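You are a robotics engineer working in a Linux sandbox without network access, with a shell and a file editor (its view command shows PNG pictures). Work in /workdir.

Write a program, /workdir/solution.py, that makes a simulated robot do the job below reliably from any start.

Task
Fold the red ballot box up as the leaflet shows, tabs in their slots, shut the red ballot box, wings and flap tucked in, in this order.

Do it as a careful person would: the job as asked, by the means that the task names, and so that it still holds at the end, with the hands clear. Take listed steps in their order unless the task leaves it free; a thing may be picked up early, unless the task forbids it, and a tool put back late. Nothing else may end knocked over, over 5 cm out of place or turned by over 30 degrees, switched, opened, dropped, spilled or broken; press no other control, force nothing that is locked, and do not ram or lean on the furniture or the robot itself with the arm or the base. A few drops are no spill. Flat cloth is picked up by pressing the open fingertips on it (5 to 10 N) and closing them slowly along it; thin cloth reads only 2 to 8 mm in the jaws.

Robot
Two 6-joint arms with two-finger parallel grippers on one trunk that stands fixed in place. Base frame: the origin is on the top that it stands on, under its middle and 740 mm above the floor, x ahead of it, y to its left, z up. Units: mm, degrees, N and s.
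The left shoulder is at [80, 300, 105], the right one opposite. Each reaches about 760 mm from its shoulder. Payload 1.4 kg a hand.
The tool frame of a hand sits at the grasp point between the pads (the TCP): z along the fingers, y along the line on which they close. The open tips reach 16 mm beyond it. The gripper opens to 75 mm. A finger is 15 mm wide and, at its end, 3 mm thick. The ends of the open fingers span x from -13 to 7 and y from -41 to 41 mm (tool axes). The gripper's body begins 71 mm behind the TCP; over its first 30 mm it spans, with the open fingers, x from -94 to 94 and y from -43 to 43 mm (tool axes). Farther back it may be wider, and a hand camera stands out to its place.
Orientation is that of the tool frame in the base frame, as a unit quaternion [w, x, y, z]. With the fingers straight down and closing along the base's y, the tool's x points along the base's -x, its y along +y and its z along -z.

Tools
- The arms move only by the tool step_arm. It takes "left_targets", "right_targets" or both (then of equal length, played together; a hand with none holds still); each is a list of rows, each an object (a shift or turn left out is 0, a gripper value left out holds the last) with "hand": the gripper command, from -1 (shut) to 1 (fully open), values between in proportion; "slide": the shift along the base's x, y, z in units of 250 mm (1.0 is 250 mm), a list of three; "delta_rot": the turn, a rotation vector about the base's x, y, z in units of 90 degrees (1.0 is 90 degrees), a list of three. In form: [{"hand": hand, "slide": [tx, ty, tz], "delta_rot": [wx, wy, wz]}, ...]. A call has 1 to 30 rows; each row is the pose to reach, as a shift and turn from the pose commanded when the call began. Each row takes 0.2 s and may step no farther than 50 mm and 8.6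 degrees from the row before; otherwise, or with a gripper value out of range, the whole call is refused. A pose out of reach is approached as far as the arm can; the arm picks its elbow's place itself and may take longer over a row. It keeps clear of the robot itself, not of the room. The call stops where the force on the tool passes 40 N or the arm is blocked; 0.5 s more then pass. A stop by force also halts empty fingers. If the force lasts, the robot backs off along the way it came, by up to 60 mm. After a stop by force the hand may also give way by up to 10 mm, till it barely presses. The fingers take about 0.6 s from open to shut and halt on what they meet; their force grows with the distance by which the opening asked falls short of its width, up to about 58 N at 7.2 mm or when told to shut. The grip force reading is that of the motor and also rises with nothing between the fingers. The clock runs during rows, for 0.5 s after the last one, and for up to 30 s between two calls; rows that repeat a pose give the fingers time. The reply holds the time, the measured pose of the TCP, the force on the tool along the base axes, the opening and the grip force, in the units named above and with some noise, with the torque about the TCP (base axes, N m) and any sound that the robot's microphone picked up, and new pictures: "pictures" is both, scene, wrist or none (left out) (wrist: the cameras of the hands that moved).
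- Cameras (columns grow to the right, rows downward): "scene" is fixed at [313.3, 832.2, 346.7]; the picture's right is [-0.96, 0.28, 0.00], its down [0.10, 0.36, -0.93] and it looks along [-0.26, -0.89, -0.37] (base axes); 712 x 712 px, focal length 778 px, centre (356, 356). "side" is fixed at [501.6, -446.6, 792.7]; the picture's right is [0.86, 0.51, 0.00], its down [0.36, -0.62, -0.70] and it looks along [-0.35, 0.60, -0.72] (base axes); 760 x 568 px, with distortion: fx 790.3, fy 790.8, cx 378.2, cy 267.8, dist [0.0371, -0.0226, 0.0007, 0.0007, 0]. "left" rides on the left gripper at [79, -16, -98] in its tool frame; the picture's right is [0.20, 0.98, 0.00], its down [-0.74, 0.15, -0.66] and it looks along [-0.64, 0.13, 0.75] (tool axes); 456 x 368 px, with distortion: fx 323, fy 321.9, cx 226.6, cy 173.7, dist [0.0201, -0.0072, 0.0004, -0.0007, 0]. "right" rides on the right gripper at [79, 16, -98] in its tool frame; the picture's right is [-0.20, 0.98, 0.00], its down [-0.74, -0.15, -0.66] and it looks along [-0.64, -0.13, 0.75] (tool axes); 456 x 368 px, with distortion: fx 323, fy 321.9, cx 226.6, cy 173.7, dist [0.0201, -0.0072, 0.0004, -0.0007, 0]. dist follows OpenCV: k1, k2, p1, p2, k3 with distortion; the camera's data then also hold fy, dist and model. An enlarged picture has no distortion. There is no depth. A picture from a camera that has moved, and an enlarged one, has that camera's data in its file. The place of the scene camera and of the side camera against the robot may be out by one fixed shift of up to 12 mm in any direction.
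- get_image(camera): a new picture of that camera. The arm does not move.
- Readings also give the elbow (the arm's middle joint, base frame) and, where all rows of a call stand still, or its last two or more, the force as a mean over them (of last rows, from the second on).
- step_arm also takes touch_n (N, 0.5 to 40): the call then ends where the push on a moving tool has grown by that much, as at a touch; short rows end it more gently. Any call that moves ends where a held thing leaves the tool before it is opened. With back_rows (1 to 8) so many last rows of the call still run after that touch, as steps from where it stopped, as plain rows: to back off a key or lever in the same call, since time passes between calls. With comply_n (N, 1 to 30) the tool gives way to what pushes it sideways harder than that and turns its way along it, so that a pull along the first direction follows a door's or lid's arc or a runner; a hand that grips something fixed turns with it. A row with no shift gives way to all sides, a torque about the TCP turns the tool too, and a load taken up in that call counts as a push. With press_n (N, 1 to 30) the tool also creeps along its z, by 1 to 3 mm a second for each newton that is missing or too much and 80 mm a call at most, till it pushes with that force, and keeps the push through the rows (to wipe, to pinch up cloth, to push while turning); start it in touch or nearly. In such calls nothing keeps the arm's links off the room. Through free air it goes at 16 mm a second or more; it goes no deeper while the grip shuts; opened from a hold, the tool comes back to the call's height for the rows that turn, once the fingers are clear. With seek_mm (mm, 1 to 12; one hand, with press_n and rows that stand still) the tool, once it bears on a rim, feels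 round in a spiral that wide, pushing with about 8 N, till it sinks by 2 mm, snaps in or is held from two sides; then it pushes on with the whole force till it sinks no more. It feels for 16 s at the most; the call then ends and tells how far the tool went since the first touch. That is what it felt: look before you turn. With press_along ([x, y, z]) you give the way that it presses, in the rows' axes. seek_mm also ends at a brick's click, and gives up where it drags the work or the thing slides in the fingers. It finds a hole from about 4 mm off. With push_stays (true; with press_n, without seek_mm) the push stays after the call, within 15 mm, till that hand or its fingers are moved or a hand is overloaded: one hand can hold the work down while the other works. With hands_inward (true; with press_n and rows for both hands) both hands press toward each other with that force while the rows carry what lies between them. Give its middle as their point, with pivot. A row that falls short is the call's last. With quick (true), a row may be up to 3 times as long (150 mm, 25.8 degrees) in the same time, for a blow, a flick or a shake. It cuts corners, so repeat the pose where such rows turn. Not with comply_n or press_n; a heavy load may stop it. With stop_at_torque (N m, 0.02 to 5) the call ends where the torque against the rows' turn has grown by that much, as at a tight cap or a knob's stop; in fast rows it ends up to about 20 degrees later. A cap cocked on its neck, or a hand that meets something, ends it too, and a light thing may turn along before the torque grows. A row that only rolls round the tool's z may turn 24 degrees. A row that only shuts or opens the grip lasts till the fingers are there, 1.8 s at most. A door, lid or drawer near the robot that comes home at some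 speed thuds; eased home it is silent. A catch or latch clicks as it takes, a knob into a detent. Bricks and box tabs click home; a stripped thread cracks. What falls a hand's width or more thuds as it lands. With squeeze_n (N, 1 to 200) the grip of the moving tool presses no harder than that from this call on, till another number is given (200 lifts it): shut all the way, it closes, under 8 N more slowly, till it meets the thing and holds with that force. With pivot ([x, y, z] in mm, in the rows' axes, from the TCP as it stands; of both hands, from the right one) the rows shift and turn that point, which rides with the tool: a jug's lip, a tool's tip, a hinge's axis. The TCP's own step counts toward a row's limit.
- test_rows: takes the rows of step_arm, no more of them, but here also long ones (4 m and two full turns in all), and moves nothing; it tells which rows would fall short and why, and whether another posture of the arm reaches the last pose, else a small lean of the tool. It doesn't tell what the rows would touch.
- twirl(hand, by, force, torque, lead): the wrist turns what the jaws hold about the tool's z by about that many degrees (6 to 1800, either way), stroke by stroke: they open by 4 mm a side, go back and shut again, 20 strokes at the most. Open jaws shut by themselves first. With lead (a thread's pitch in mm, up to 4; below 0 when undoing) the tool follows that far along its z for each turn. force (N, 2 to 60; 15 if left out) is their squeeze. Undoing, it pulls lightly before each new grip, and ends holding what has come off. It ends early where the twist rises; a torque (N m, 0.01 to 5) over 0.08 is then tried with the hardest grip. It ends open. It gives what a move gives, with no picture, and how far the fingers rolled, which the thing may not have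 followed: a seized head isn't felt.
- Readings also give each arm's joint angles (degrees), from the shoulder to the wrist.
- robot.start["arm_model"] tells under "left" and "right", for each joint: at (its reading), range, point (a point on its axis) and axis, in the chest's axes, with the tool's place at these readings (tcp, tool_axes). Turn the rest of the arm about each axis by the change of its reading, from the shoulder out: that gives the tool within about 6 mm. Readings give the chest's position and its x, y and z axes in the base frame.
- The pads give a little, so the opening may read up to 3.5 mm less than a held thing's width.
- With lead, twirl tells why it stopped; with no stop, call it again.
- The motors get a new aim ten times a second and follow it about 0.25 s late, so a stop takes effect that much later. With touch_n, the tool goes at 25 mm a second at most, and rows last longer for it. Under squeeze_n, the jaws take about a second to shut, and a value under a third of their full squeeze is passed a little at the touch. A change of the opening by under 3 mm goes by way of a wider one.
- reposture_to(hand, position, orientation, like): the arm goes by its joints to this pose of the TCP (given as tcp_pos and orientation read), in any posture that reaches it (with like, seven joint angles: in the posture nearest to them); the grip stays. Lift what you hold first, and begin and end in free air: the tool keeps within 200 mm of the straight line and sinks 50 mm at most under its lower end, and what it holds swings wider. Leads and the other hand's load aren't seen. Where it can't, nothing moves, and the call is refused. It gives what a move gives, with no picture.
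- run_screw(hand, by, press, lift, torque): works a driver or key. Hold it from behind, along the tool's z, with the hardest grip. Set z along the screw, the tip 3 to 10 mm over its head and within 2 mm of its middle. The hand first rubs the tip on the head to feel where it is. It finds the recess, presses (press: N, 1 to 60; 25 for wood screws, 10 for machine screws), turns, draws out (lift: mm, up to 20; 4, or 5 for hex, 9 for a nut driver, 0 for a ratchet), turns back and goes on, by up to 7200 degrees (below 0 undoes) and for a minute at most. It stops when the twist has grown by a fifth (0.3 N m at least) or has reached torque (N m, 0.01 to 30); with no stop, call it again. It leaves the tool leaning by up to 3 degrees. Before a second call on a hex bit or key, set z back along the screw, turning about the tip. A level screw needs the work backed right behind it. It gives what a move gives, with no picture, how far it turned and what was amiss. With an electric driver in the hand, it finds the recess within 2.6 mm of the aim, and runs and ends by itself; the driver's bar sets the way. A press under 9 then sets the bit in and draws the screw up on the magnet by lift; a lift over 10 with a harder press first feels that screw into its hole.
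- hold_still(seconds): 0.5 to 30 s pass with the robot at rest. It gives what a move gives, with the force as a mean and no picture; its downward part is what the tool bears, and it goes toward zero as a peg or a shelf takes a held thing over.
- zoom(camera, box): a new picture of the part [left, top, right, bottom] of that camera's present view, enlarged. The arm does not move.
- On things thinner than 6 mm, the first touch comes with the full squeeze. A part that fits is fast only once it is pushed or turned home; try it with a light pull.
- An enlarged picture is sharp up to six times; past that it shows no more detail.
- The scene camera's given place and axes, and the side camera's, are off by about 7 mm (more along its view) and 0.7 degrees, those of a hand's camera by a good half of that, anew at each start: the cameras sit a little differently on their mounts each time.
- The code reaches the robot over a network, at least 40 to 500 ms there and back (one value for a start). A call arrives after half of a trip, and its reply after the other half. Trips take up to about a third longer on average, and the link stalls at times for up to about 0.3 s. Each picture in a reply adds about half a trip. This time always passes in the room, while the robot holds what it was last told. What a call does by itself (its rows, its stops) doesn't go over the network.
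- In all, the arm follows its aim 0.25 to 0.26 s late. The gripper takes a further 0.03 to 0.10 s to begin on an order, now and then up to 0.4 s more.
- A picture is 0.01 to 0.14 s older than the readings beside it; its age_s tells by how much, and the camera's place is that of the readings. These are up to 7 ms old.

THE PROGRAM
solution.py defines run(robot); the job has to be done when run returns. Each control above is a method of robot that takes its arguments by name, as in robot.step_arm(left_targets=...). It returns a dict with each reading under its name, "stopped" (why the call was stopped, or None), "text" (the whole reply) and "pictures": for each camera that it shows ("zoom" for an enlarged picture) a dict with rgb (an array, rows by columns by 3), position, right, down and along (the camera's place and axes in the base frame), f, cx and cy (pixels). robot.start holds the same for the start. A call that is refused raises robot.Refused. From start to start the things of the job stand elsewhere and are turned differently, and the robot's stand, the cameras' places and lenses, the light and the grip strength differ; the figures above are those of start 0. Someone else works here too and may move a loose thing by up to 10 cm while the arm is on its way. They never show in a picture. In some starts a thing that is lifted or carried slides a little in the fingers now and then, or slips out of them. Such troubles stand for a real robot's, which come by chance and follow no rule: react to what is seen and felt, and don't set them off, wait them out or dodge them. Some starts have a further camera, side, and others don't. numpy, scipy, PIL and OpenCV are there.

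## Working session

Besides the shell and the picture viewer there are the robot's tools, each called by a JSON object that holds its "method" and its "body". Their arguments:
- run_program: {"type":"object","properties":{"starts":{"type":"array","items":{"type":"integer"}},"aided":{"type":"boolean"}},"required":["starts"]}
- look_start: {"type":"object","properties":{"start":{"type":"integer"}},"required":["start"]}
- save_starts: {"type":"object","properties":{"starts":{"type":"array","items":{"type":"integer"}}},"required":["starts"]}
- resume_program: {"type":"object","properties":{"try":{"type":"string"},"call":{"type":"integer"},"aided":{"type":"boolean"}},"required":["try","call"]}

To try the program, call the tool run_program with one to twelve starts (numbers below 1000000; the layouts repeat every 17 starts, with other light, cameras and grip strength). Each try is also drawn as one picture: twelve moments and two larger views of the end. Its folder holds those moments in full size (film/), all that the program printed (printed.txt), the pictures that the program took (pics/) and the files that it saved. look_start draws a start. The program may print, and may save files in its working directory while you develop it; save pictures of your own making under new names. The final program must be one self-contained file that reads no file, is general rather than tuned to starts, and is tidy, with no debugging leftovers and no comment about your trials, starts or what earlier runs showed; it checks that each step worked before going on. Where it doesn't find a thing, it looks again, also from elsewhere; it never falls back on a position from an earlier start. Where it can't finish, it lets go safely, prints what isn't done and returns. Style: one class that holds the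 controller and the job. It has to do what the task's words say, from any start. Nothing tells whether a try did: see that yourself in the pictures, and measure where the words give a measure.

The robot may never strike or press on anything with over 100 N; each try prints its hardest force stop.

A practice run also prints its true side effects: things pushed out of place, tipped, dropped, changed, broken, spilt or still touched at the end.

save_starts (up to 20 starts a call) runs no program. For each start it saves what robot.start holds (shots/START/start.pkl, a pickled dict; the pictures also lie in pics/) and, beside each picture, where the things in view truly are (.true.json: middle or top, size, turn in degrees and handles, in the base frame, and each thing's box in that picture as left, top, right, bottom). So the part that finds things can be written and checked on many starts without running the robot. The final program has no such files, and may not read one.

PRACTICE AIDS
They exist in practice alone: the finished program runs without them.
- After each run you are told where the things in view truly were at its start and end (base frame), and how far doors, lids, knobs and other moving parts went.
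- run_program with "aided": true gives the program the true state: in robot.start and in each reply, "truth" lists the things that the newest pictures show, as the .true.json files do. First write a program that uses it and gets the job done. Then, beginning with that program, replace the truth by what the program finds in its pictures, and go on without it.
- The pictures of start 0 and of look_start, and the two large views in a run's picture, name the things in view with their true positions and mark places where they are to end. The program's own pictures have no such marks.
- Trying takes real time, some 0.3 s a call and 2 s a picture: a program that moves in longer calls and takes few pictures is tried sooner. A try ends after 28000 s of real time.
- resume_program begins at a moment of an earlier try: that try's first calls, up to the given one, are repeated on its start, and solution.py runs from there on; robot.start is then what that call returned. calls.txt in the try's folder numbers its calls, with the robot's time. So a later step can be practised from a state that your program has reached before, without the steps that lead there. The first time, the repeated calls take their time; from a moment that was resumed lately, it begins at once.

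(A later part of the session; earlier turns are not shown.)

```bash
cd /workdir; cat dev/c_ctl.py
```

```text
class Unfinished(Exception):
    """A step of the job could not be done."""


class BallotBoxJob:
    """Controller and job: calibrates on the blank, then folds the box step by step."""

    ARM_SPREAD = np.array([9, 9, 4, 0.6, 1.2, 0.3, 1.2, 1.2, 1.2, 2.5, 2, 4, 4, 4, 4, 0.6, 0.6, 0.6])
    CAMERA_SPREAD = np.array([8, 8, 8, 0.7, 0.7, 0.7])
    VIEWS = ((80, 50), (50, 64), (105, 36))  # a hand camera's heading from straight ahead, and its dip

    def __init__(self, robot):
        self.robot = robot
        self.reading = robot.start
        self.box = np.zeros(len(STATE))
        self.clicks = 0
        self.edge = np.inf                               # x of the table's far edge
        self.error = {h: np.zeros(18) for h in HANDS}    # stand, joint offsets, camera mount
        self.mount, self.eye, self.fixed = {}, {}, {}
        self.holder = self.handle = None                 # the hand that grips the front wall, and its pose there
        self.presser = None                              # the hand that keeps the box down by a side wall
        self.seated = set()                              # the ends whose tabs have clicked home
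        self.unsure = set()
        self.sent = {h: self.read_pose(h) for h in HANDS}
        self.grip = {h: 75.0 for h in HANDS}
        self.home = {h: np.array([0, 15, 82, 78, 90, 0.0]) for h in HANDS}
        self.load = {h: (np.zeros(3), np.zeros(3)) for h in HANDS}    # force, and where on the tool
        for name, picture in robot.start["pictures"].items():
            view = make_view(picture, name)
            if name in HANDS:
                p, r = chain(name, np.delete(robot.start["arm_model"][name]["at"], 2))[0]
                self.mount[name], self.eye[name] = ((view.given[0] - p) @ r, r.T @ view.given[1]), view
            else:
                self.fixed[name], self.error[name] = view, np.zeros(6)

    # ------------------------------------------------------------ readings

    def call(self, control, **arguments):
        reply = getattr(self.robot, control)(**arguments)
        if "left_tcp_pos" in reply:
            self.reading = reply
        self.clicks += "".join(re.findall("heard: .*", reply["text"])).count("click")
        return reply

    def read_pose(self, hand):
        r = Rotation.from_quat(np.roll(self.reading[hand + "_orientation"], -1)).as_matrix()
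        return self.reading[hand + "_tcp_pos"] + TIP * r[:, 2], r

    def joints(self, hand):
        return joints_for(hand, self.read_pose(hand))

    def pose(self, hand):
        """Where the tool truly is, bent by what it pushes with."""
        q = self.joints(hand)
        return true_pose(hand, q, self.error[hand], sag(hand, q) - FLEX * torques(hand, q, *self.load[hand]))

    def opening(self, hand):
        return self.reading[hand + "_gripper_width"]

    def force(self, hand):
        """The force on the tool along the box's axes."""
        return np.array(self.reading.get(hand + "_mean force", self.reading[hand + "_contact_force"])) @ self.box_axes()

    def box_axes(self):
        return turn(z=self.box[3])

    def to_base(self, point):
        return self.box_axes() @ point + [self.box[0], self.box[1], 0]

    def to_box(self, point):
        return (point - np.array([self.box[0], self.box[1], 0])) @ self.box_axes()

    def tip(self, hand):
        return self.to_box(self.pose(hand)[0])

    def state(self, angles=()):
        state = self.box.copy()
        for name, value in dict(angles).items():
            state[STATE[name]] = value
        return state

    def spot(self, panel, point, angles=()):
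        """Place and axes of a point of the flat blank, in the box's axes, with some creases at other angles."""
        state = np.r_[np.zeros(6), self.state(angles)[6:]]
        r, p = (part[INDEX[panel]] for part in panel_frames(state))
        return r @ point + p, r

    def angle(self, name):
        return self.box[STATE[name]]

    # ------------------------------------------------------------ motion

    def aim(self, place, r, push=(0, 0, 0), grip=None, at=(0, 0, 0), angles=(), box=None, touch=()):
        """A waypoint in the box's axes: the place for the tool's point `at`, tool axes and the force to push with.

        The box may by then have other crease angles, or stand elsewhere (x, y, z, yaw)."""
        state = self.state(angles)
        state[:4] = state[:4] if box is None else box
        b = turn(z=state[3])
        return SimpleNamespace(pose=(b @ (place - r @ at) + [*state[:2], 0], b @ r), load=(b @ push, np.array(at)),
                               grip=grip, state=state, touch=touch)

    def moved(self, aim, by, push=0.0, grip=None):
        """An aim shifted along the box's axes, with a share of its push."""
        return SimpleNamespace(pose=(aim.pose[0] + turn(z=aim.state[3]) @ by, aim.pose[1]), state=aim.state,
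                               touch=aim.touch, load=(push * aim.load[0], aim.load[1]), grip=aim.grip if grip is None else grip)

    def command(self, hand, aim):
        """The motor angles to ask for, so that the soft arm gets to an aim."""
        q = motor_angles(hand, aim.pose, self.error[hand])
        return q + (GIVE + FLEX) * torques(hand, q, *aim.load)

    def move(self, step=25.0, hold=0, **ways):
        """Takes one or both hands through their waypoints, in step with each other."""
        ways = {h: w if isinstance(w, list) else [w] for h, w in ways.items()}
        self.drive({h: [(self.command(h, a), a.grip) for a in w] for h, w in ways.items()}, step, hold)
        for hand, way in ways.items():
            self.load[hand] = way[-1].load

    def drive(self, ways, step=25.0, hold=0):
        """Plays lists of (motor angles, opening), straight in joint space between them."""
        rows, now = {h: [] for h in ways}, {h: joints_for(h, self.sent[h]) for h in ways}
        for k in range(max(map(len, ways.values()))):
            goals = {h: (np.clip(w[min(k, len(w) - 1)][0], LOW + 1, HIGH - 1), w[min(k, len(w) - 1)][1])
                     for h, w in ways.items()}
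            count = 1
            for hand, (q, _) in goals.items():
                poses = [chain(hand, now[hand] + (q - now[hand]) * t)[0] for t in np.linspace(0, 1, 5)]
                for (p0, r0), (p1, r1) in zip(poses, poses[1:]):
                    count = max(count, int(4 * max(np.linalg.norm(p1 - p0) / step,
                                                   np.linalg.norm(turn_of(r1 @ r0.T)) / 7.5) + 0.999))
            for hand, (q, grip) in goals.items():
                self.grip[hand] = self.grip[hand] if grip is None else grip
                rows[hand] += [(now[hand] + (q - now[hand]) * (i + 1) / count, self.grip[hand]) for i in range(count)]
                now[hand] = q
        rows = {h: r + r[-1:] * hold for h, r in rows.items()}
        for first in range(0, max(map(len, rows.values())), 30):
            targets = {}
            for hand, all_rows in rows.items():
                (p0, r0), part = self.sent[hand], [(chain(hand, q)[0], grip) for q, grip in all_rows[first:first + 30]]
                targets[hand + "_targets"] = [
                    {"slide": ((p - TIP * r[:, 2] - p0 + TIP * r0[:, 2]) / 250).tolist(),
                     "delta_rot": (turn_of(r @ r0.T) / 90).tolist(), "hand": float(np.clip(grip / 37.5 - 1, -1, 1))}
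                    for (p, r), grip in part]
                self.sent[hand] = part[-1][0]
            reply = self.call("step_arm", **targets)
            if reply["stopped"] or "out of reach" in reply["text"]:
                rest = {h: [(joints_for(h, self.sent[h]), None)] for h in HANDS}
                self.sent, self.unsure = {h: self.read_pose(h) for h in HANDS}, set(HANDS)
                slid = re.search(r"row (\d+) \((\w+) hand\): the held thing left", reply["text"])
                if slid and slid[2] != self.holder:
                    return self.drive({**rest, **{h: r[first + int(slid[1]) - 1:] for h, r in rows.items()}}, step)
                raise Unfinished(reply["stopped"] or "a pose was out of reach")

    def shape(self, hand):
        return np.vstack(arm_shape(hand, self.joints(hand), self.opening(hand), self.error[hand]))

    def rooms(self, hand, q, opening, frames, other, touch=None):
        """How far an arm keeps from its own root, the mast, the other arm, the table and the card.

        At work the fingers need less room, and none from the panels that they are to touch."""
        root, middle, tool = arm_shape(hand, q, opening, self.error[hand])
        outer = np.vstack([middle, tool])
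        size, slack = outer[:, 3], np.zeros(len(outer))
        if touch is not None:
            slack[len(middle):][:2 * len(FINGER_SKIN)] = np.tile(np.minimum(2.2 + FINGER_SKIN[:, 2] / 36, 1), 2)
        table = np.where(outer[:, 0] > self.edge, np.hypot(outer[:, 0] - self.edge, outer[:, 2].clip(0)), outer[:, 2])
        card = np.minimum(card_distance(frames, outer[:, :3], [n for n in NAMES if n not in (touch or ())]) + 8 * slack,
                          card_distance(frames, outer[:, :3], touch or ()) + 35 * slack)
        return np.array([gap(tool, root), gap(outer, MAST_BALLS), gap(np.vstack([root, outer]), other),
                         (table + 35 * slack - size).min(), (card - size).min()])

    def sweep(self, hand, way):
        """Balls that cover an arm along a way."""
        return np.vstack([np.vstack(arm_shape(hand, motor_angles(hand, a.pose, self.error[hand]), a.grip or 0,
                                              self.error[hand])) for a in way[::-2]])

    def room(self, hand, way, other, floor=-np.inf):
        """The least room along a way; the count ends once it is under the floor."""
        least = np.inf
        for aim in way[-1:] + way[:-1]:
            q, asked = motor_angles(hand, aim.pose, self.error[hand]), self.command(hand, aim)
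            least = min(least, 3 * joint_room(q), 3 * joint_room(asked) + 6)
            if least > floor:
                root, _, tool = arm_shape(hand, asked, aim.grip or 0, self.error[hand])
                least = min(least, gap(tool, root) + 3,
                            *self.rooms(hand, q, aim.grip or 0, panel_frames(aim.state), other, aim.touch))
            if least <= floor:
                break
        return least

    def roomiest(self, hand, ways, other=None, enough=25):
        """The first of some ways that has room enough, or else the one with the most room."""
        other, best, most = self.shape(OTHER[hand]) if other is None else other, None, 3
        for way in ways:
            room = self.room(hand, way, other, most)
            if room > most:
                best, most = way, room
            if most >= enough:
                break
        if best is None:
            raise Unfinished(f"the {hand} hand has no room to work")
        return best

    def follow(self, hand, way, within=2.0, tries=4, offset=np.zeros(3), free=(1, 1, 1)):
        """Goes through aims and corrects, along the free axes, for what the soft arm lacks; gives the last correction."""
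        way = way if isinstance(way, list) else [way]
        for k, aim in enumerate(way + way[-1:] * tries):
            self.move(hold=1, **{hand: self.moved(aim, offset, 1)})
            lack = (aim.pose[0] - self.pose(hand)[0]) @ turn(z=aim.state[3]) * free
            self.trace(hand, aim, lack, offset)
            if k >= len(way) - 1 and np.linalg.norm(lack) < within:
                break
            offset = np.clip(offset + 0.8 * np.clip(lack, -12, 12), -25, 25)
        return offset

    def travel(self, hand, goal, grip=None, margin=20, hold=0):
        """Takes a hand through free air to an aim or to motor angles."""
        if isinstance(goal, SimpleNamespace):
            goal, grip = motor_angles(hand, goal.pose, self.error[hand]), goal.grip
        start, grip = joints_for(hand, self.sent[hand]), self.grip[hand] if grip is None else grip
        goal, frames, other = np.clip(goal, LOW + 1, HIGH - 1), panel_frames(self.box), self.shape(OTHER[hand])
        opening = min(grip, self.grip[hand])
        ends = [(q, self.rooms(hand, q, opening, frames, other)) for q in (start, goal)]

        def is_free(q):
            need = np.min([room - 3 + 0.15 * np.linalg.norm((q - end) * SWEEP) for end, room in ends], 0)
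            return (self.rooms(hand, q, opening, frames, other) > np.minimum(need, margin)).all()

        way = free_way(start, goal, is_free)
        if way is None:
            raise Unfinished(f"there is no free way for the {hand} hand")
        self.load[hand] = np.zeros((2, 3))
        way = [start] * (2 if opening < self.grip[hand] - 10 else 0) + [q for q in way for _ in range(2)]
        self.drive({hand: [(q, opening) for q in way[:-1]] + [(goal, grip)] * (3 if grip > opening else 1)}, 45, hold)
        if hand in self.unsure:
            self.take_over(hand, self.sent[hand])

    def take_over(self, hand, pose):
        """Sets the commanded pose, which the robot does not tell, to a known one near the hand."""
        p, r = self.sent[hand] = pose
        self.call("reposture_to", hand=hand, position=(p - TIP * r[:, 2]).tolist(),
                  orientation=np.roll(Rotation.from_matrix(r).as_quat(), 1).tolist())
        self.unsure.discard(hand)

    # ------------------------------------------------------------ looking

    def camera_pose(self, view, error=None):
        error = self.error[view.camera] if error is None else error
        if view.camera not in HANDS:
            return view.given[0] + error[:3], view.given[1] @ turn(*error[3:])
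        p, r = true_pose(view.camera, view.joints[view.camera], error, view.bent)
        place, look = self.mount[view.camera]
        return p + r @ (place + error[12:15]), r @ look @ turn(*error[15:])

    def note_robot(self, view):
        """Stores with a view how the robot stood."""
        view.joints = {h: self.joints(h) for h in HANDS}
        view.openings = {h: self.opening(h) for h in HANDS}
        if view.camera in HANDS:
            hand, (place, look) = view.camera, self.mount[view.camera]
            r = view.given[1] @ look.T
            q = view.joints[hand] = joints_for(hand, (view.given[0] - r @ place, r))
            view.bent = sag(hand, q) - FLEX * torques(hand, q, *self.load[hand])
        self.mask_robot(view, self.error)
        return view

    def mask_robot(self, view, errors):
        view.rods, view.hands = list(MAST), []
        for hand, q in view.joints.items():
            own, margin = hand == view.camera, 7 if errors[hand].any() else 18
            view.hands.append((true_pose(hand, q, errors[hand], view.bent if own else None), view.openings[hand],
                               5 if own else margin))
            view.rods += [(a, b, size + margin - 3) for a, b, size in arm_rods(hand, q, errors[hand])[:9 if own else 12]]

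    def picture(self, camera):
        """A new view; a fixed camera is zoomed in on the box."""
        if camera in HANDS:
            return self.note_robot(make_view(self.call("get_image", camera=camera)["pictures"][camera], camera))
        whole, (r, p) = self.fixed[camera], panel_frames(self.box)
        panel = RIM[:, 0].astype(int)
        pixels = project(whole, self.camera_pose(whole), np.einsum("nij,nj->ni", r[panel, :, :2], RIM[:, 1:3]) + p[panel])
        middle = (pixels.min(0) + pixels.max(0)) / 2
        half = whole.size * np.clip((np.ptp(pixels, axis=0) / whole.size).max() * 0.65, 0.1, 0.5)
        middle = np.clip(middle, half, whole.size - half)
        box = [int(v) for v in (*(middle - half), *(middle + half))]
        return self.note_robot(make_view(self.call("zoom", camera=camera, box=box)["pictures"]["zoom"], camera))

    def watch_ways(self, hand, heading, dip):
        """Aims at which the hand's camera overlooks the box, those nearest to a direction first."""
        place, look = self.mount[hand]
        camera = axes(look @ (0, -sind(6), cosd(6)), look[:, 1])
        wanted, *others = (self.box_axes().T @ turn(z=-SIGN[hand] * h) @ (cosd(d), 0, -sind(d))
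                           for h, d in [(heading, dip), *product(range(0, 360, 20), (38, 50, 62, 74))])
        for along in [wanted] + sorted(others, key=lambda a: -a @ wanted):
            for far, roll in product((370, 310, 430), sorted(range(-150, 181, 30), key=abs)):
                r = turn(*(SIGN[hand] * roll * along)) @ axes(along, np.array([0, 0, 1.0])) @ camera.T
                yield [self.aim((0, 15, 40) - far * along, r, grip=75, at=place)]

    def watch(self, hand, nth=0):
        """Takes a free hand to where its camera overlooks the box."""
        aim = self.roomiest(hand, self.watch_ways(hand, *self.VIEWS[nth]), enough=30)[0]
        if np.linalg.norm((self.command(hand, aim) - self.joints(hand)) * SWEEP) > 70:
            self.travel(hand, aim, hold=2)

    def overlook(self, nth=0):
        """Views from all cameras, with the free hands out of the way."""
        for hand in sorted(HANDS, key=lambda h: self.tip(h)[2]):
            if hand not in (self.holder, self.presser):
                self.watch(hand, nth)
        return [self.picture(camera) for camera in (*HANDS, *self.fixed)]

    def spread(self, shift=0.0, yaw=0.0, tilt=0.0, **creases):
        spread = np.zeros(len(STATE))
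        spread[:6] = shift, shift, tilt, yaw, tilt, tilt
        for name, value in creases.items():
            spread[STATE[name]] = value
        return spread

    def fit_box(self, views, spread, reaches=(14, 9, 5, 3, 3), start=None):
        """Fits the box's state to views; each hand camera may be off by a little."""
        poses, n = [self.camera_pose(v) for v in views], len(STATE)
        slack = [[0.25] * 2 if v.camera in HANDS else [0, 0] for v in views]

        def model(x):
            frames = panel_frames(x[:n])
            return [((p, r @ turn(*x[n + 2 * k:n + 2 * k + 2])), frames) for k, (p, r) in enumerate(poses)]

        none = np.zeros(2 * len(views))
        fit = fit_edges(views, model, np.r_[self.box if start is None else start, none], np.r_[self.box, none],
                        np.r_[spread, np.ravel(slack)], reaches)
        fit.x = fit.x[:n]
        return fit

    # ------------------------------------------------------------ calibration

    def find_blank(self):
        views = [self.note_robot(make_view(self.call("get_image", camera=c)["pictures"][c], c)) for c in self.fixed]
        score, (x, y, yaw) = search_blank(views, [self.camera_pose(v) for v in views])
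        self.box[:] = 0
        self.box[[0, 1, 3]] = x, y, yaw
        return score

    def survey_aims(self, hand):
        """Varied postures from which the hand's camera sees much of the blank."""
        s, frames, random = SIGN[hand], panel_frames(self.box), np.random.default_rng(0)
        view = self.eye[hand]
        place, look = self.mount[hand]
        options = []
        for _ in range(1500):
            tip = self.to_base([random.uniform(-130, 130), random.uniform(-120, 100), random.uniform(50, 150)])
            r = (turn(z=np.degrees(np.arctan2(tip[1] - 300 * s, tip[0] - 60))) @ turn(y=random.uniform(-45, 15))
                 @ turn(x=random.uniform(-45, 45)) @ turn(z=random.uniform(-100, 100)) @ DOWN)
            q = joints_for(hand, (tip, r))
            if joint_room(q) < 10 or s * tip[1] < -70 or not self.is_roomy(hand, q):
                continue
            view.rods, view.hands = MAST, [((tip, r), 0, 5)]
            pixels = silhouette(view, (tip + r @ place, r @ look), frames, RIM[::3])[2]
            if len(pixels) > 30:
                options.append((np.sqrt(len(pixels)) * np.linalg.det(np.cov(pixels.T)) ** 0.25, q))
            if len(options) >= 90:
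                break
        options = [q for _, q in sorted(options, key=lambda o: -o[0])[:45]]
        chosen = options[:1]
        while len(chosen) < min(8, len(options)):
            chosen.append(max(options, key=lambda q: min(np.linalg.norm((q - c) * [2, 2, 2, 1.5, 1.5, 0.6])
                                                         for c in chosen)))
        return chosen[:1] + sorted(chosen[1:], key=lambda q: q[5])

    def is_roomy(self, hand, q):
        """Whether the uncalibrated hand stays over the blank, well above it and away from the robot."""
        root, middle, tool = arm_shape(hand, q, 0, self.error[hand])
        depth = self.to_box(tool[:, :3])[:, 1]
        return ((tool[:, 2] - tool[:, 3]).min() > 40 and gap(tool, root) > 25 and depth.max() < 230
                and depth.min() > -260 and gap(np.vstack([middle, tool]), MAST_BALLS) > 40)

    def calibrate(self):
        """Finds the errors of arms and cameras, and the blank's place, from pictures of the flat blank."""
        views = [self.picture(c) for c in self.fixed]
        self.adjust(views, [], (14, 9, 5, 3))
        apexes = []
        for hand in HANDS:
            for k, q in enumerate(self.survey_aims(hand)):
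                self.travel(hand, q, 0, 30, hold=2)
                views.append(self.picture(hand))
                self.add_view(views, k == 0)
            apexes += self.see_fingertips(hand, views)
            self.travel(hand, self.home[hand], 0)
        return self.adjust(views, apexes, (5, 3, 3))

    def add_view(self, views, first):
        """Brings the newest hand view into the calibration of its arm."""
        view, frames = views[-1], panel_frames(self.box)
        hand, pose = view.camera, self.camera_pose(view)
        du, dv = np.degrees(picture_shift(view, pose, frames, 54 if first else 36) / view.focal)

        def moved(x):
            return pose[0] + x[:3], pose[1] @ turn(*x[3:])

        def follow(x):
            p, r = moved(x)
            tool = r @ (self.mount[hand][1] @ turn(*self.error[hand][15:])).T
            k = HANDS.index(hand)
            view.hands[k] = ((p - tool @ (self.mount[hand][0] + self.error[hand][12:15]), tool), *view.hands[k][1:])

        fit = fit_edges([view], lambda x: [(moved(x), frames)], [0, 0, 0, dv, -du, 0], np.zeros(6),
                        np.array([10, 10, 10, 4, 4, 4.0]), (16, 12, 8, 5, 3, 3), before=follow)
        if fit.share[0] < 0.6:
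            views.pop()
            return
        view.match = match_edges(view, moved(fit.x), frames, 2)
        own = [v for v in views if v.camera == hand]

        def errors(x):
            return np.concatenate([edge_errors(v, self.camera_pose(v, x), frames, v.match) / 3 for v in own]
                                  + [x / self.ARM_SPREAD])

        x = self.error[hand].copy()
        for _ in range(3):
            base = errors(x)
            x -= np.linalg.lstsq(np.column_stack([(errors(x + d) - base) / 0.02 for d in 0.02 * np.eye(18)]), base,
                                 rcond=None)[0]
        self.error[hand] = x

    def see_fingertips(self, hand, views):
        """Pixels of the fingertips, open and shut, seen against the plain floor of the blank."""
        end = np.sign(self.to_box(SHOULDER[hand])[0])
        aim = self.roomiest(hand, ([self.aim((10 * end, y, 42), axes((0, 0.45 * side, -1), (0, side, 0)), grip=75)]
                                   for y in (0, -20) for side in (-1, 1)), enough=35)[0]
        found = []
        for grip, sides in ((75, (1, -1)), (0, (0,))):
            aim.grip = grip
            self.travel(hand, aim, hold=5)
            view = self.picture(hand)
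            views.append(view)
            p, r = self.pose(hand)
            for side in sides:
                point = np.array([5.7, side * (self.opening(hand) / 2 + 1.1), -0.5])
                guess, behind = project(view, self.camera_pose(view), p + np.array([point, point - [0, 0, 8]]) @ r.T)
                apex = finger_apex(view, guess, unit(guess - behind))
                if apex is not None:
                    found.append((view, point, apex))
        return found

    def adjust(self, views, apexes, reaches):
        """One fit of the blank's place and all errors to all views."""
        names = sorted({v.camera for v in views})
        spreads = [self.ARM_SPREAD if c in HANDS else self.CAMERA_SPREAD for c in names]
        cuts = np.cumsum([3] + [len(s) for s in spreads])

        def errors_of(x):
            return {**self.error, **dict(zip(names, np.split(x, cuts)[1:]))}

        def model(x):
            state, errors = np.zeros(len(STATE)), errors_of(x)
            state[[0, 1, 3]] = x[:3]
            frames = panel_frames(state)
            return [(self.camera_pose(v, errors[v.camera]), frames) for v in views]

        def apex_errors(x):
            out = [np.zeros(0)]
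            for view, point, pixel in apexes:
                error, (place, look) = errors_of(x)[view.camera], self.mount[view.camera]
                out.append((project(view, (place + error[12:15], look @ turn(*error[15:])), point) - pixel) / 0.5)
            return np.concatenate(out)

        def mask(x):
            for view in views:
                self.mask_robot(view, errors_of(x))

        x = np.concatenate([self.box[[0, 1, 3]]] + [self.error[c] for c in names])
        fit = fit_edges(views, model, x, np.r_[x[:3], np.zeros(len(x) - 3)], np.concatenate([[50, 50, 20]] + spreads),
                        reaches, apex_errors, mask)
        self.box[[0, 1, 3]], self.error = fit.x[:3], errors_of(fit.x)
        fit.apex = apex_errors(fit.x)
        return fit
```

```bash
cd /workdir; sed -n 1,290p dev/d_job.py
```

```text
    # ------------------------------------------------------------ pressing and pushing

    def press(self, hand, aim):
        """Brings the shut fingers down on an aim and presses with its push."""
        self.travel(hand, self.moved(aim, (0, 0, 20)))
        self.move(12, hold=1, **{hand: self.moved(aim, (0, 0, -2), 0.2)})
        self.move(12, hold=2, **{hand: self.moved(aim, (0, 0, -2), 1)})

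    def here(self, hand, grip=None):
        """The aim at which a hand stays where it is, without load."""
        return self.aim(self.tip(hand), self.box_axes().T @ self.pose(hand)[1], grip=grip)

    def lift_off(self, hand, by=(0, 0, 30)):
        self.move(20, **{hand: [self.here(hand), self.moved(self.here(hand), by)]})
        self.presser = None if self.presser == hand else self.presser

    def withdraw(self):
        """Lets go of everything and draws each hand back along its fingers."""
        self.holder = self.presser = None
        for hand in HANDS:
            gripping = self.grip[hand] < self.opening(hand) - 1
            here = self.here(hand, self.opening(hand) + 25 * gripping)
            if self.clearance(hand) < 40:
                self.move(hold=3, **{hand: here})
                self.move(15, **{hand: self.moved(here, self.box_axes().T @ here.pose[1][:, 2] * -50 + (0, 0, 10))})

    def clearance(self, hand):
        """How far a hand is from the card."""
        return card_distance(panel_frames(self.box), hand_skin(self.pose(hand), self.opening(hand))[:, :3]).min()

    def pin_floor(self, hand, points, way, leans):
        """Presses the floor down at one of some points, clear of the other hand's way and of what that folds."""
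        ways = ([self.aim((*point, 2 * HALF + 6 * abs(r[2, 0])), r, (0, 0, -20), 0, angles=angles, touch=["floor"])
                 for angles in ({}, zip(NAMES[1:], way[-1].state[6:]))]
                for r in tool_turns(leans) for point in points)
        self.press(hand, self.roomiest(hand, ways, self.sweep(OTHER[hand], way[-3:]), 20)[0])

    def push_aim(self, crease, angle, panel, point, r, angles=(), touch=()):
        """The aim at which the shut fingers bear on a panel's outside, near a point, with a crease at an angle."""
        angles = {crease: angle, **dict(angles)}
        place, frame = self.spot(panel, (*point, 0), angles)
        skin = BLADE_SKIN @ r.T @ frame + (*point, 0)
        depth = skin[on_panel(INDEX[panel], skin[:, :2]), 2].max()
        _, hinge, (dx, dy), _ = PANELS[crease]
        lever = abs(np.subtract(point, hinge) @ (dy, -dx))
        force = MOMENT[crease.rstrip("+-")] / lever * np.clip((angle - self.angle(crease)) / 20, 0, 1)
        return self.aim(place - (depth + HALF) * frame[:, 2], r, force * frame[:, 2], 0, angles=angles,
                        touch=[panel, *touch])

    def expect(self, angles):
        """Notes where creases should now be; the next look tells where they are."""
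        self.box = self.state(angles)

    # ------------------------------------------------------------ the front wall

    def find_table_edge(self):
        """Feels for the table's far edge, beside the blank."""
        hand = "right" if self.box[1] > 0 else "left"
        frames, near, far = panel_frames(self.box), 230.0, 430.0
        lines = [block(np.arange(near + 40, far, 10), (y,), (0,)) for y in SIGN[hand] * np.arange(120, 400, 10)]
        y = next(line[0, 1] for line in lines if card_distance(frames, line).min() > 22)
        r = self.box_axes().T @ axes((0.15, 0, -1), (0, SIGN[hand], 0))
        for _ in range(4):
            x = (near + far) / 2
            aim = self.aim(self.to_box(np.array([x, y, 15])), r, grip=0)
            self.travel(hand, aim, margin=10)
            self.move(12, hold=2, **{hand: self.moved(aim, (0, 0, -27))})
            near, far = (x, far) if self.pose(hand)[0][2] > -4.5 else (near, x)
            self.move(**{hand: aim})
        self.edge = far + 4

    def drag_ways(self, stations):
        change = stations[-1] - stations[0]
        along, point = unit(np.r_[change[:2], 0] + 1e-6), [(0, 30), (0, -20), (-45, 0), (45, 0)]
        for lean, roll, (x, y) in product((0, 20, -20), (0, 180, 30, -30, 150, -150, 60, -60, 120, -120), point):
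            r = self.box_axes().T @ turn(z=roll - change[3] / 2) @ axes((0, 0, -1), along) @ turn(y=lean)
            yield [self.aim((x, y, 3 + 6 * abs(r[2, 0])), r, 4 * along @ turn(z=box[3]) - (0, 0, 15), 75, box=box, touch=NAMES)
                   for box in stations]

    def drag_blank(self, goal):
        """Presses the open fingers on the flat blank's middle and slides it along the table, toward (x, y, yaw)."""
        shift, yaw = np.subtract(goal[:2], self.box[:2]), goal[2] - self.box[3]
        far = np.linalg.norm(shift) + 1e-6
        stations = self.stations((*self.box[:2] + shift * min(1.08 + 9 / far, 150 / far), self.box[3] + np.clip(1.7 * yaw, -45, 45)))
        hand = "left" if 0 < self.box[1] < 150 or self.box[1] < -150 else "right"
        way = self.roomiest(hand, self.drag_ways(stations), enough=25)
        start = self.moved(way[0], (0, 0, 0))
        start.load = (np.array([0, 0, -15.0]), start.load[1])
        self.press(hand, start)
        self.move(10, hold=1, **{hand: [self.moved(a, (0, 0, -2), 1) for a in way]})
        self.lift_off(hand)
        self.box[[0, 1, 3]] += *shift * min(1, 130 / far), np.clip(yaw, -25, 25)

    def overhang_lack(self, hand):
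        """How much farther the blank has to go for a finger to get under its front wall, beyond the table's edge."""
        return self.edge + 14 - self.to_base((-45 * SIGN[hand], -95, 0))[0]

    def scoop_front(self, hand):
        """Gets under the front wall and folds it over, while the other hand keeps the floor down."""
        other, x = OTHER[hand], -45 * SIGN[hand]
        stages = ((-4, -110), (12, -110), (30, -107), (50, -104), (70, -104), (90, -104), (110, -104), (126, -104), (138, -104))
        ways = ([self.push_aim("front", a, "front", (x, y), r) for a, y in stages]
                for r in blade_turns((0, 1, 0), (40, 34, 28, 22)))
        way = self.roomiest(hand, ([self.moved(w[0], (0, -30, z)) for z in (45, 0)] + w for w in ways), MAST_BALLS, 18)
        points = [p for p in product((x, 0, -x), (25, 40)) if self.to_base((*p, 0))[0] < self.edge - 35]
        self.pin_floor(other, points, way, (0, 20, 35))
        self.travel(hand, way[0])
        self.follow(hand, way[1:], 2.5)
        self.move(**{hand: [self.moved(a, (0, 0, 0)) for a in way[-2:-5:-1]] + [self.moved(way[-4], (0, -35, 10))]})
        self.expect({"front": sprung(138)})
        self.lift_off(other, (0, 0, 40))

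    def raise_front(self, hand):
        if self.edge == np.inf:
            self.find_table_edge()
            self.look()
        yaw = 90 + 30 * SIGN[hand]
        self.attain("the blank does not lie at the table's edge", (),
                    lambda: abs(self.overhang_lack(hand)) < 12 and abs(self.box[3] - yaw) < 9 and abs(self.box[1]) < 60,
                    lambda: self.drag_blank((self.edge - 91, np.clip(self.box[1], -30, 30), yaw)), 5)
        self.scoop_front(hand)

    # ------------------------------------------------------------ the front wall as a handle

    def stations(self, goal):
        """Places (x, y, z, yaw) of the box on the way to a goal (x, y, yaw)."""
        change = np.array([*goal[:2], 0, goal[2]]) - self.box[:4]
        change[3] = (change[3] + 180) % 360 - 180
        return [self.box[:4] + t * change for t in np.linspace(0, 1, 2 + int(abs(change[3]) / 15))]

    def carry_way(self, hand, stations, x, lean):
        """The aims of a grip on the front wall, for as many stations as it has room for."""
        best, other = [], self.shape(OTHER[hand])
        for side in (1, -1):
            way = []
            for box in stations:
                aim = self.aim((x, -56.5, 24), axes((sind(lean), 0, -cosd(lean)), (side, 0, 0)), grip=44, box=box, touch=["front"])
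                aim.room = self.room(hand, [aim], other)
                if aim.room < 12:
                    break
                way.append(aim)
            best = max(best, way, key=lambda w: (len(w), min((a.room for a in w), default=0)))
        return best

    def take_hold(self, hand, aim):
        """Grips the front wall from above."""
        over = self.moved(aim, (0, -40 * cosd(self.angle("front")), 0))
        self.travel(hand, self.moved(over, (0, 0, 55)))
        offset = self.follow(hand, over, 2.5, 2)
        self.move(hold=4, **{hand: self.moved(aim, offset, grip=0)})
        self.holder, self.handle = hand, (self.to_box(aim.pose[0]), self.box_axes().T @ aim.pose[1])
        self.expect({"front": 90})

    def held_aim(self, box=None, lift=0.0, tilt=0.0, press=0.0):
        """The holding hand's aim for a place of the box, lifted, or tilted so that its + end rises."""
        (place, r), lean, pivot = self.handle, turn(y=-tilt), np.array([-98 * np.sign(tilt), 0, 0])
        return self.aim(pivot + lean @ (place - pivot) + (0, 0, lift), lean @ r, (0, 0, -press), 0, box=box)

    def carry(self, stations):
        self.move(**{self.holder: [self.held_aim(box, 3) for box in stations]})
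        self.box[:4] = stations[-1]
        self.follow(self.holder, self.held_aim(), 2.5, 2)
        self.move(**{self.holder: self.held_aim(press=5)})

    def let_go(self):
        hand, self.holder = self.holder, None
        if hand:
            here = self.aim(self.tip(hand), self.handle[1], grip=44)
            self.move(hold=3, **{hand: here})
            self.move(**{hand: self.moved(here, (0, 0, 60))})
            self.look()

    def holds(self, hand, x):
        """Whether a hand has the front wall in its fingers, at about x."""
        return self.holder == hand and self.opening(hand) > 1.0 and np.linalg.norm(self.tip(hand) - (x, -56.5, 24)) < 12

    def hold(self, hand, goal, x=0, lean=0):
        """Has a hand hold the box at a goal (x, y, yaw), by a leaning grip at x; changes grips on the way if it must."""
        for _ in range(5):
            stations = self.stations(goal)
            lack = stations[-1] - stations[0]
            if not self.holds(hand, x):
                self.let_go()
                stations = self.stations(goal)
                way = self.carry_way(hand, stations, x, lean)
                if len(way) < len(stations):
                    way = self.carry_way(hand, stations, 0, 0)
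                if not way:
                    break
                self.take_hold(hand, way[0])
                stations = stations[:len(way)]
            elif np.linalg.norm(lack[:2]) < 12 and abs(lack[3]) < 5:
                return
            self.carry(stations)
            self.look()
        raise Unfinished("the box could not be brought into place")

    def hold_for(self, hand, ahead=238, aside=25, yaw=18):
        """Has the box held, lid away from the robot, so that a hand can work at the end on its side."""
        s = SIGN[hand]
        goal = (ahead, -s * aside, -90 - s * yaw)
        if self.holder == hand:
            self.carry(self.stations(goal))
        self.hold(OTHER[hand], goal, 42 * s, -38 * s)

    # ------------------------------------------------------------ the back wall

    def back_ways(self, x):
        for r in blade_turns((0, -1, 0), (54, 48, 42)):
            way = [self.push_aim("back", a, "flap", (x, y), r)
                   for a, y in ((5, 274), (20, 270), (38, 266), (56, 262), (74, 258), (92, 250)) if a > self.angle("back") - 30]
            way += [self.push_aim("back", a, "lid", (x, y), r) for a, y in ((102, 200), (106, 145))]
            way += [self.push_aim("back", a, "back", (x, 106), r, {"lid": min(0, 125 - a)}, ["lid"])
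                    for a in (108, 122, 136, 146, 154)]
            yield [self.moved(way[0], (0, 30, z)) for z in (30, 0)] + way

    def raise_back(self, hand):
        """One hand tilts the blank and then keeps it down; the other gets under the flap and folds the back wall over."""
        other, end = OTHER[hand], -SIGN[hand]
        if self.holder:
            self.let_go()
        self.hold(hand, (205, -95 * end, 90 - 105 * end))
        way = self.roomiest(other, self.back_ways(52 * end))
        self.travel(other, way[0])
        self.move(hold=2, **{hand: self.held_aim(tilt=13 * end * (self.angle("back") < 20))})
        self.follow(other, way[1:3], 3, 1)
        self.move(**{hand: self.held_aim()})
        here, self.holder = self.aim(self.tip(hand), self.handle[1], grip=44), None
        self.move(hold=3, **{hand: here})
        self.move(**{hand: self.moved(here, (0, 0, 60))})
        upright, aslant = (self.aim((48 * end, -22, 2), turn(x=lean) @ axes((0, 0, -1), (-end, 0, 0)), (0, 0, -20), 0,
                                    touch=["floor"]) for lean in (8, 38))
        self.press(hand, upright)
        self.follow(other, way[3:-5], 8, 0)
        self.move(10, **{hand: aslant})
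        self.follow(other, way[-5:], 2)
        self.move(**{other: [self.moved(a, (0, 0, 0)) for a in way[:-6:-2]] + [self.moved(way[-5], (0, 60, 10))]})
        self.expect({"front": 66, "back": sprung(148), "lid": -8, "back ear+": -12, "back ear-": -12})
        self.move(10, **{hand: upright})
        self.lift_off(hand, (0, 0, 80))

    # ------------------------------------------------------------ ears and side walls

    def ear_ways(self, wall, end, top=160):
        name, side = f"{wall} ear{MARK[end]}", 1 if wall == "back" else -1
        first = self.angle(name)
        angles = np.linspace(first - 12, top, 2 + int((top - first) / 24))
        for lean, swing, roll in product((40, 50, 28), (0.3, 0), range(0, 360, 45)):
            r = turn(y=end * lean) @ turn(z=roll) @ DOWN
            way = [self.push_aim(name, a, name, (134 * end, 76 * side), turn(z=-end * side * swing * (a - 30)) @ r, (),
                                 ["floor", "outer" + MARK[end]]) for a in angles]
            yield [self.moved(way[0], (30 * end, 5 * side, 30))] + way

    def fold_ear(self, hand, wall):
        """Folds an ear far in, so that it springs back to a right angle."""
        end = -SIGN[hand]
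        name = f"{wall} ear{MARK[end]}"
        self.hold_for(hand)
        way = self.roomiest(hand, self.ear_ways(wall, end), enough=20)
        self.travel(hand, way[0])
        self.follow(hand, way[1:], 2)
        self.expect({name: 86})
        back = [self.moved(a, (0, 0, 0)) for a in way[::-1] if a.state[STATE[name]] > 60]
        self.move(12, **{hand: back + [self.moved(back[-1], (30 * end, 0, 30))]})

    def side_ways(self, end):
        outer, inner = "outer" + MARK[end], "inner" + MARK[end]
        for y, r in product((0, 30, -30), blade_turns((-end, 0, 0), (54, 48, 42))):
            way = [self.push_aim(outer, a, inner, (x * end, y), r) for a, x in ((9, 216), (28, 213), (50, 210), (72, 208), (92, 205))]
            yield [self.moved(way[0], (30 * end, 0, z)) for z in (30, 0)] + way

    def raise_side(self, hand):
        """The holding hand tilts the box; the other gets under the side wall and folds it up."""
        end = -SIGN[hand]
        self.hold_for(hand)
        way = self.roomiest(hand, self.side_ways(end), enough=18)
        self.travel(hand, way[0])
        self.move(hold=2, **{self.holder: self.held_aim(tilt=8 * end)})
        self.follow(hand, way[1:3], 3, 1)
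        self.move(**{self.holder: self.held_aim(press=4)})
        self.follow(hand, way[3:], 3, 1)
        self.move(**{hand: [self.moved(a, (12 * end, 0, -8)) for a in way[:-4:-1]] + [self.moved(way[-3], (45 * end, 0, -10))]})
        self.expect({"outer" + MARK[end]: 42, "top" + MARK[end]: 4})

    def nudge_back(self, hand):
        """Pushes the back wall upright by its wing, so that its ears lie low enough for the side walls."""
        end = -SIGN[hand]
        wing = "wing" + MARK[end]
        self.hold_for(hand)
```

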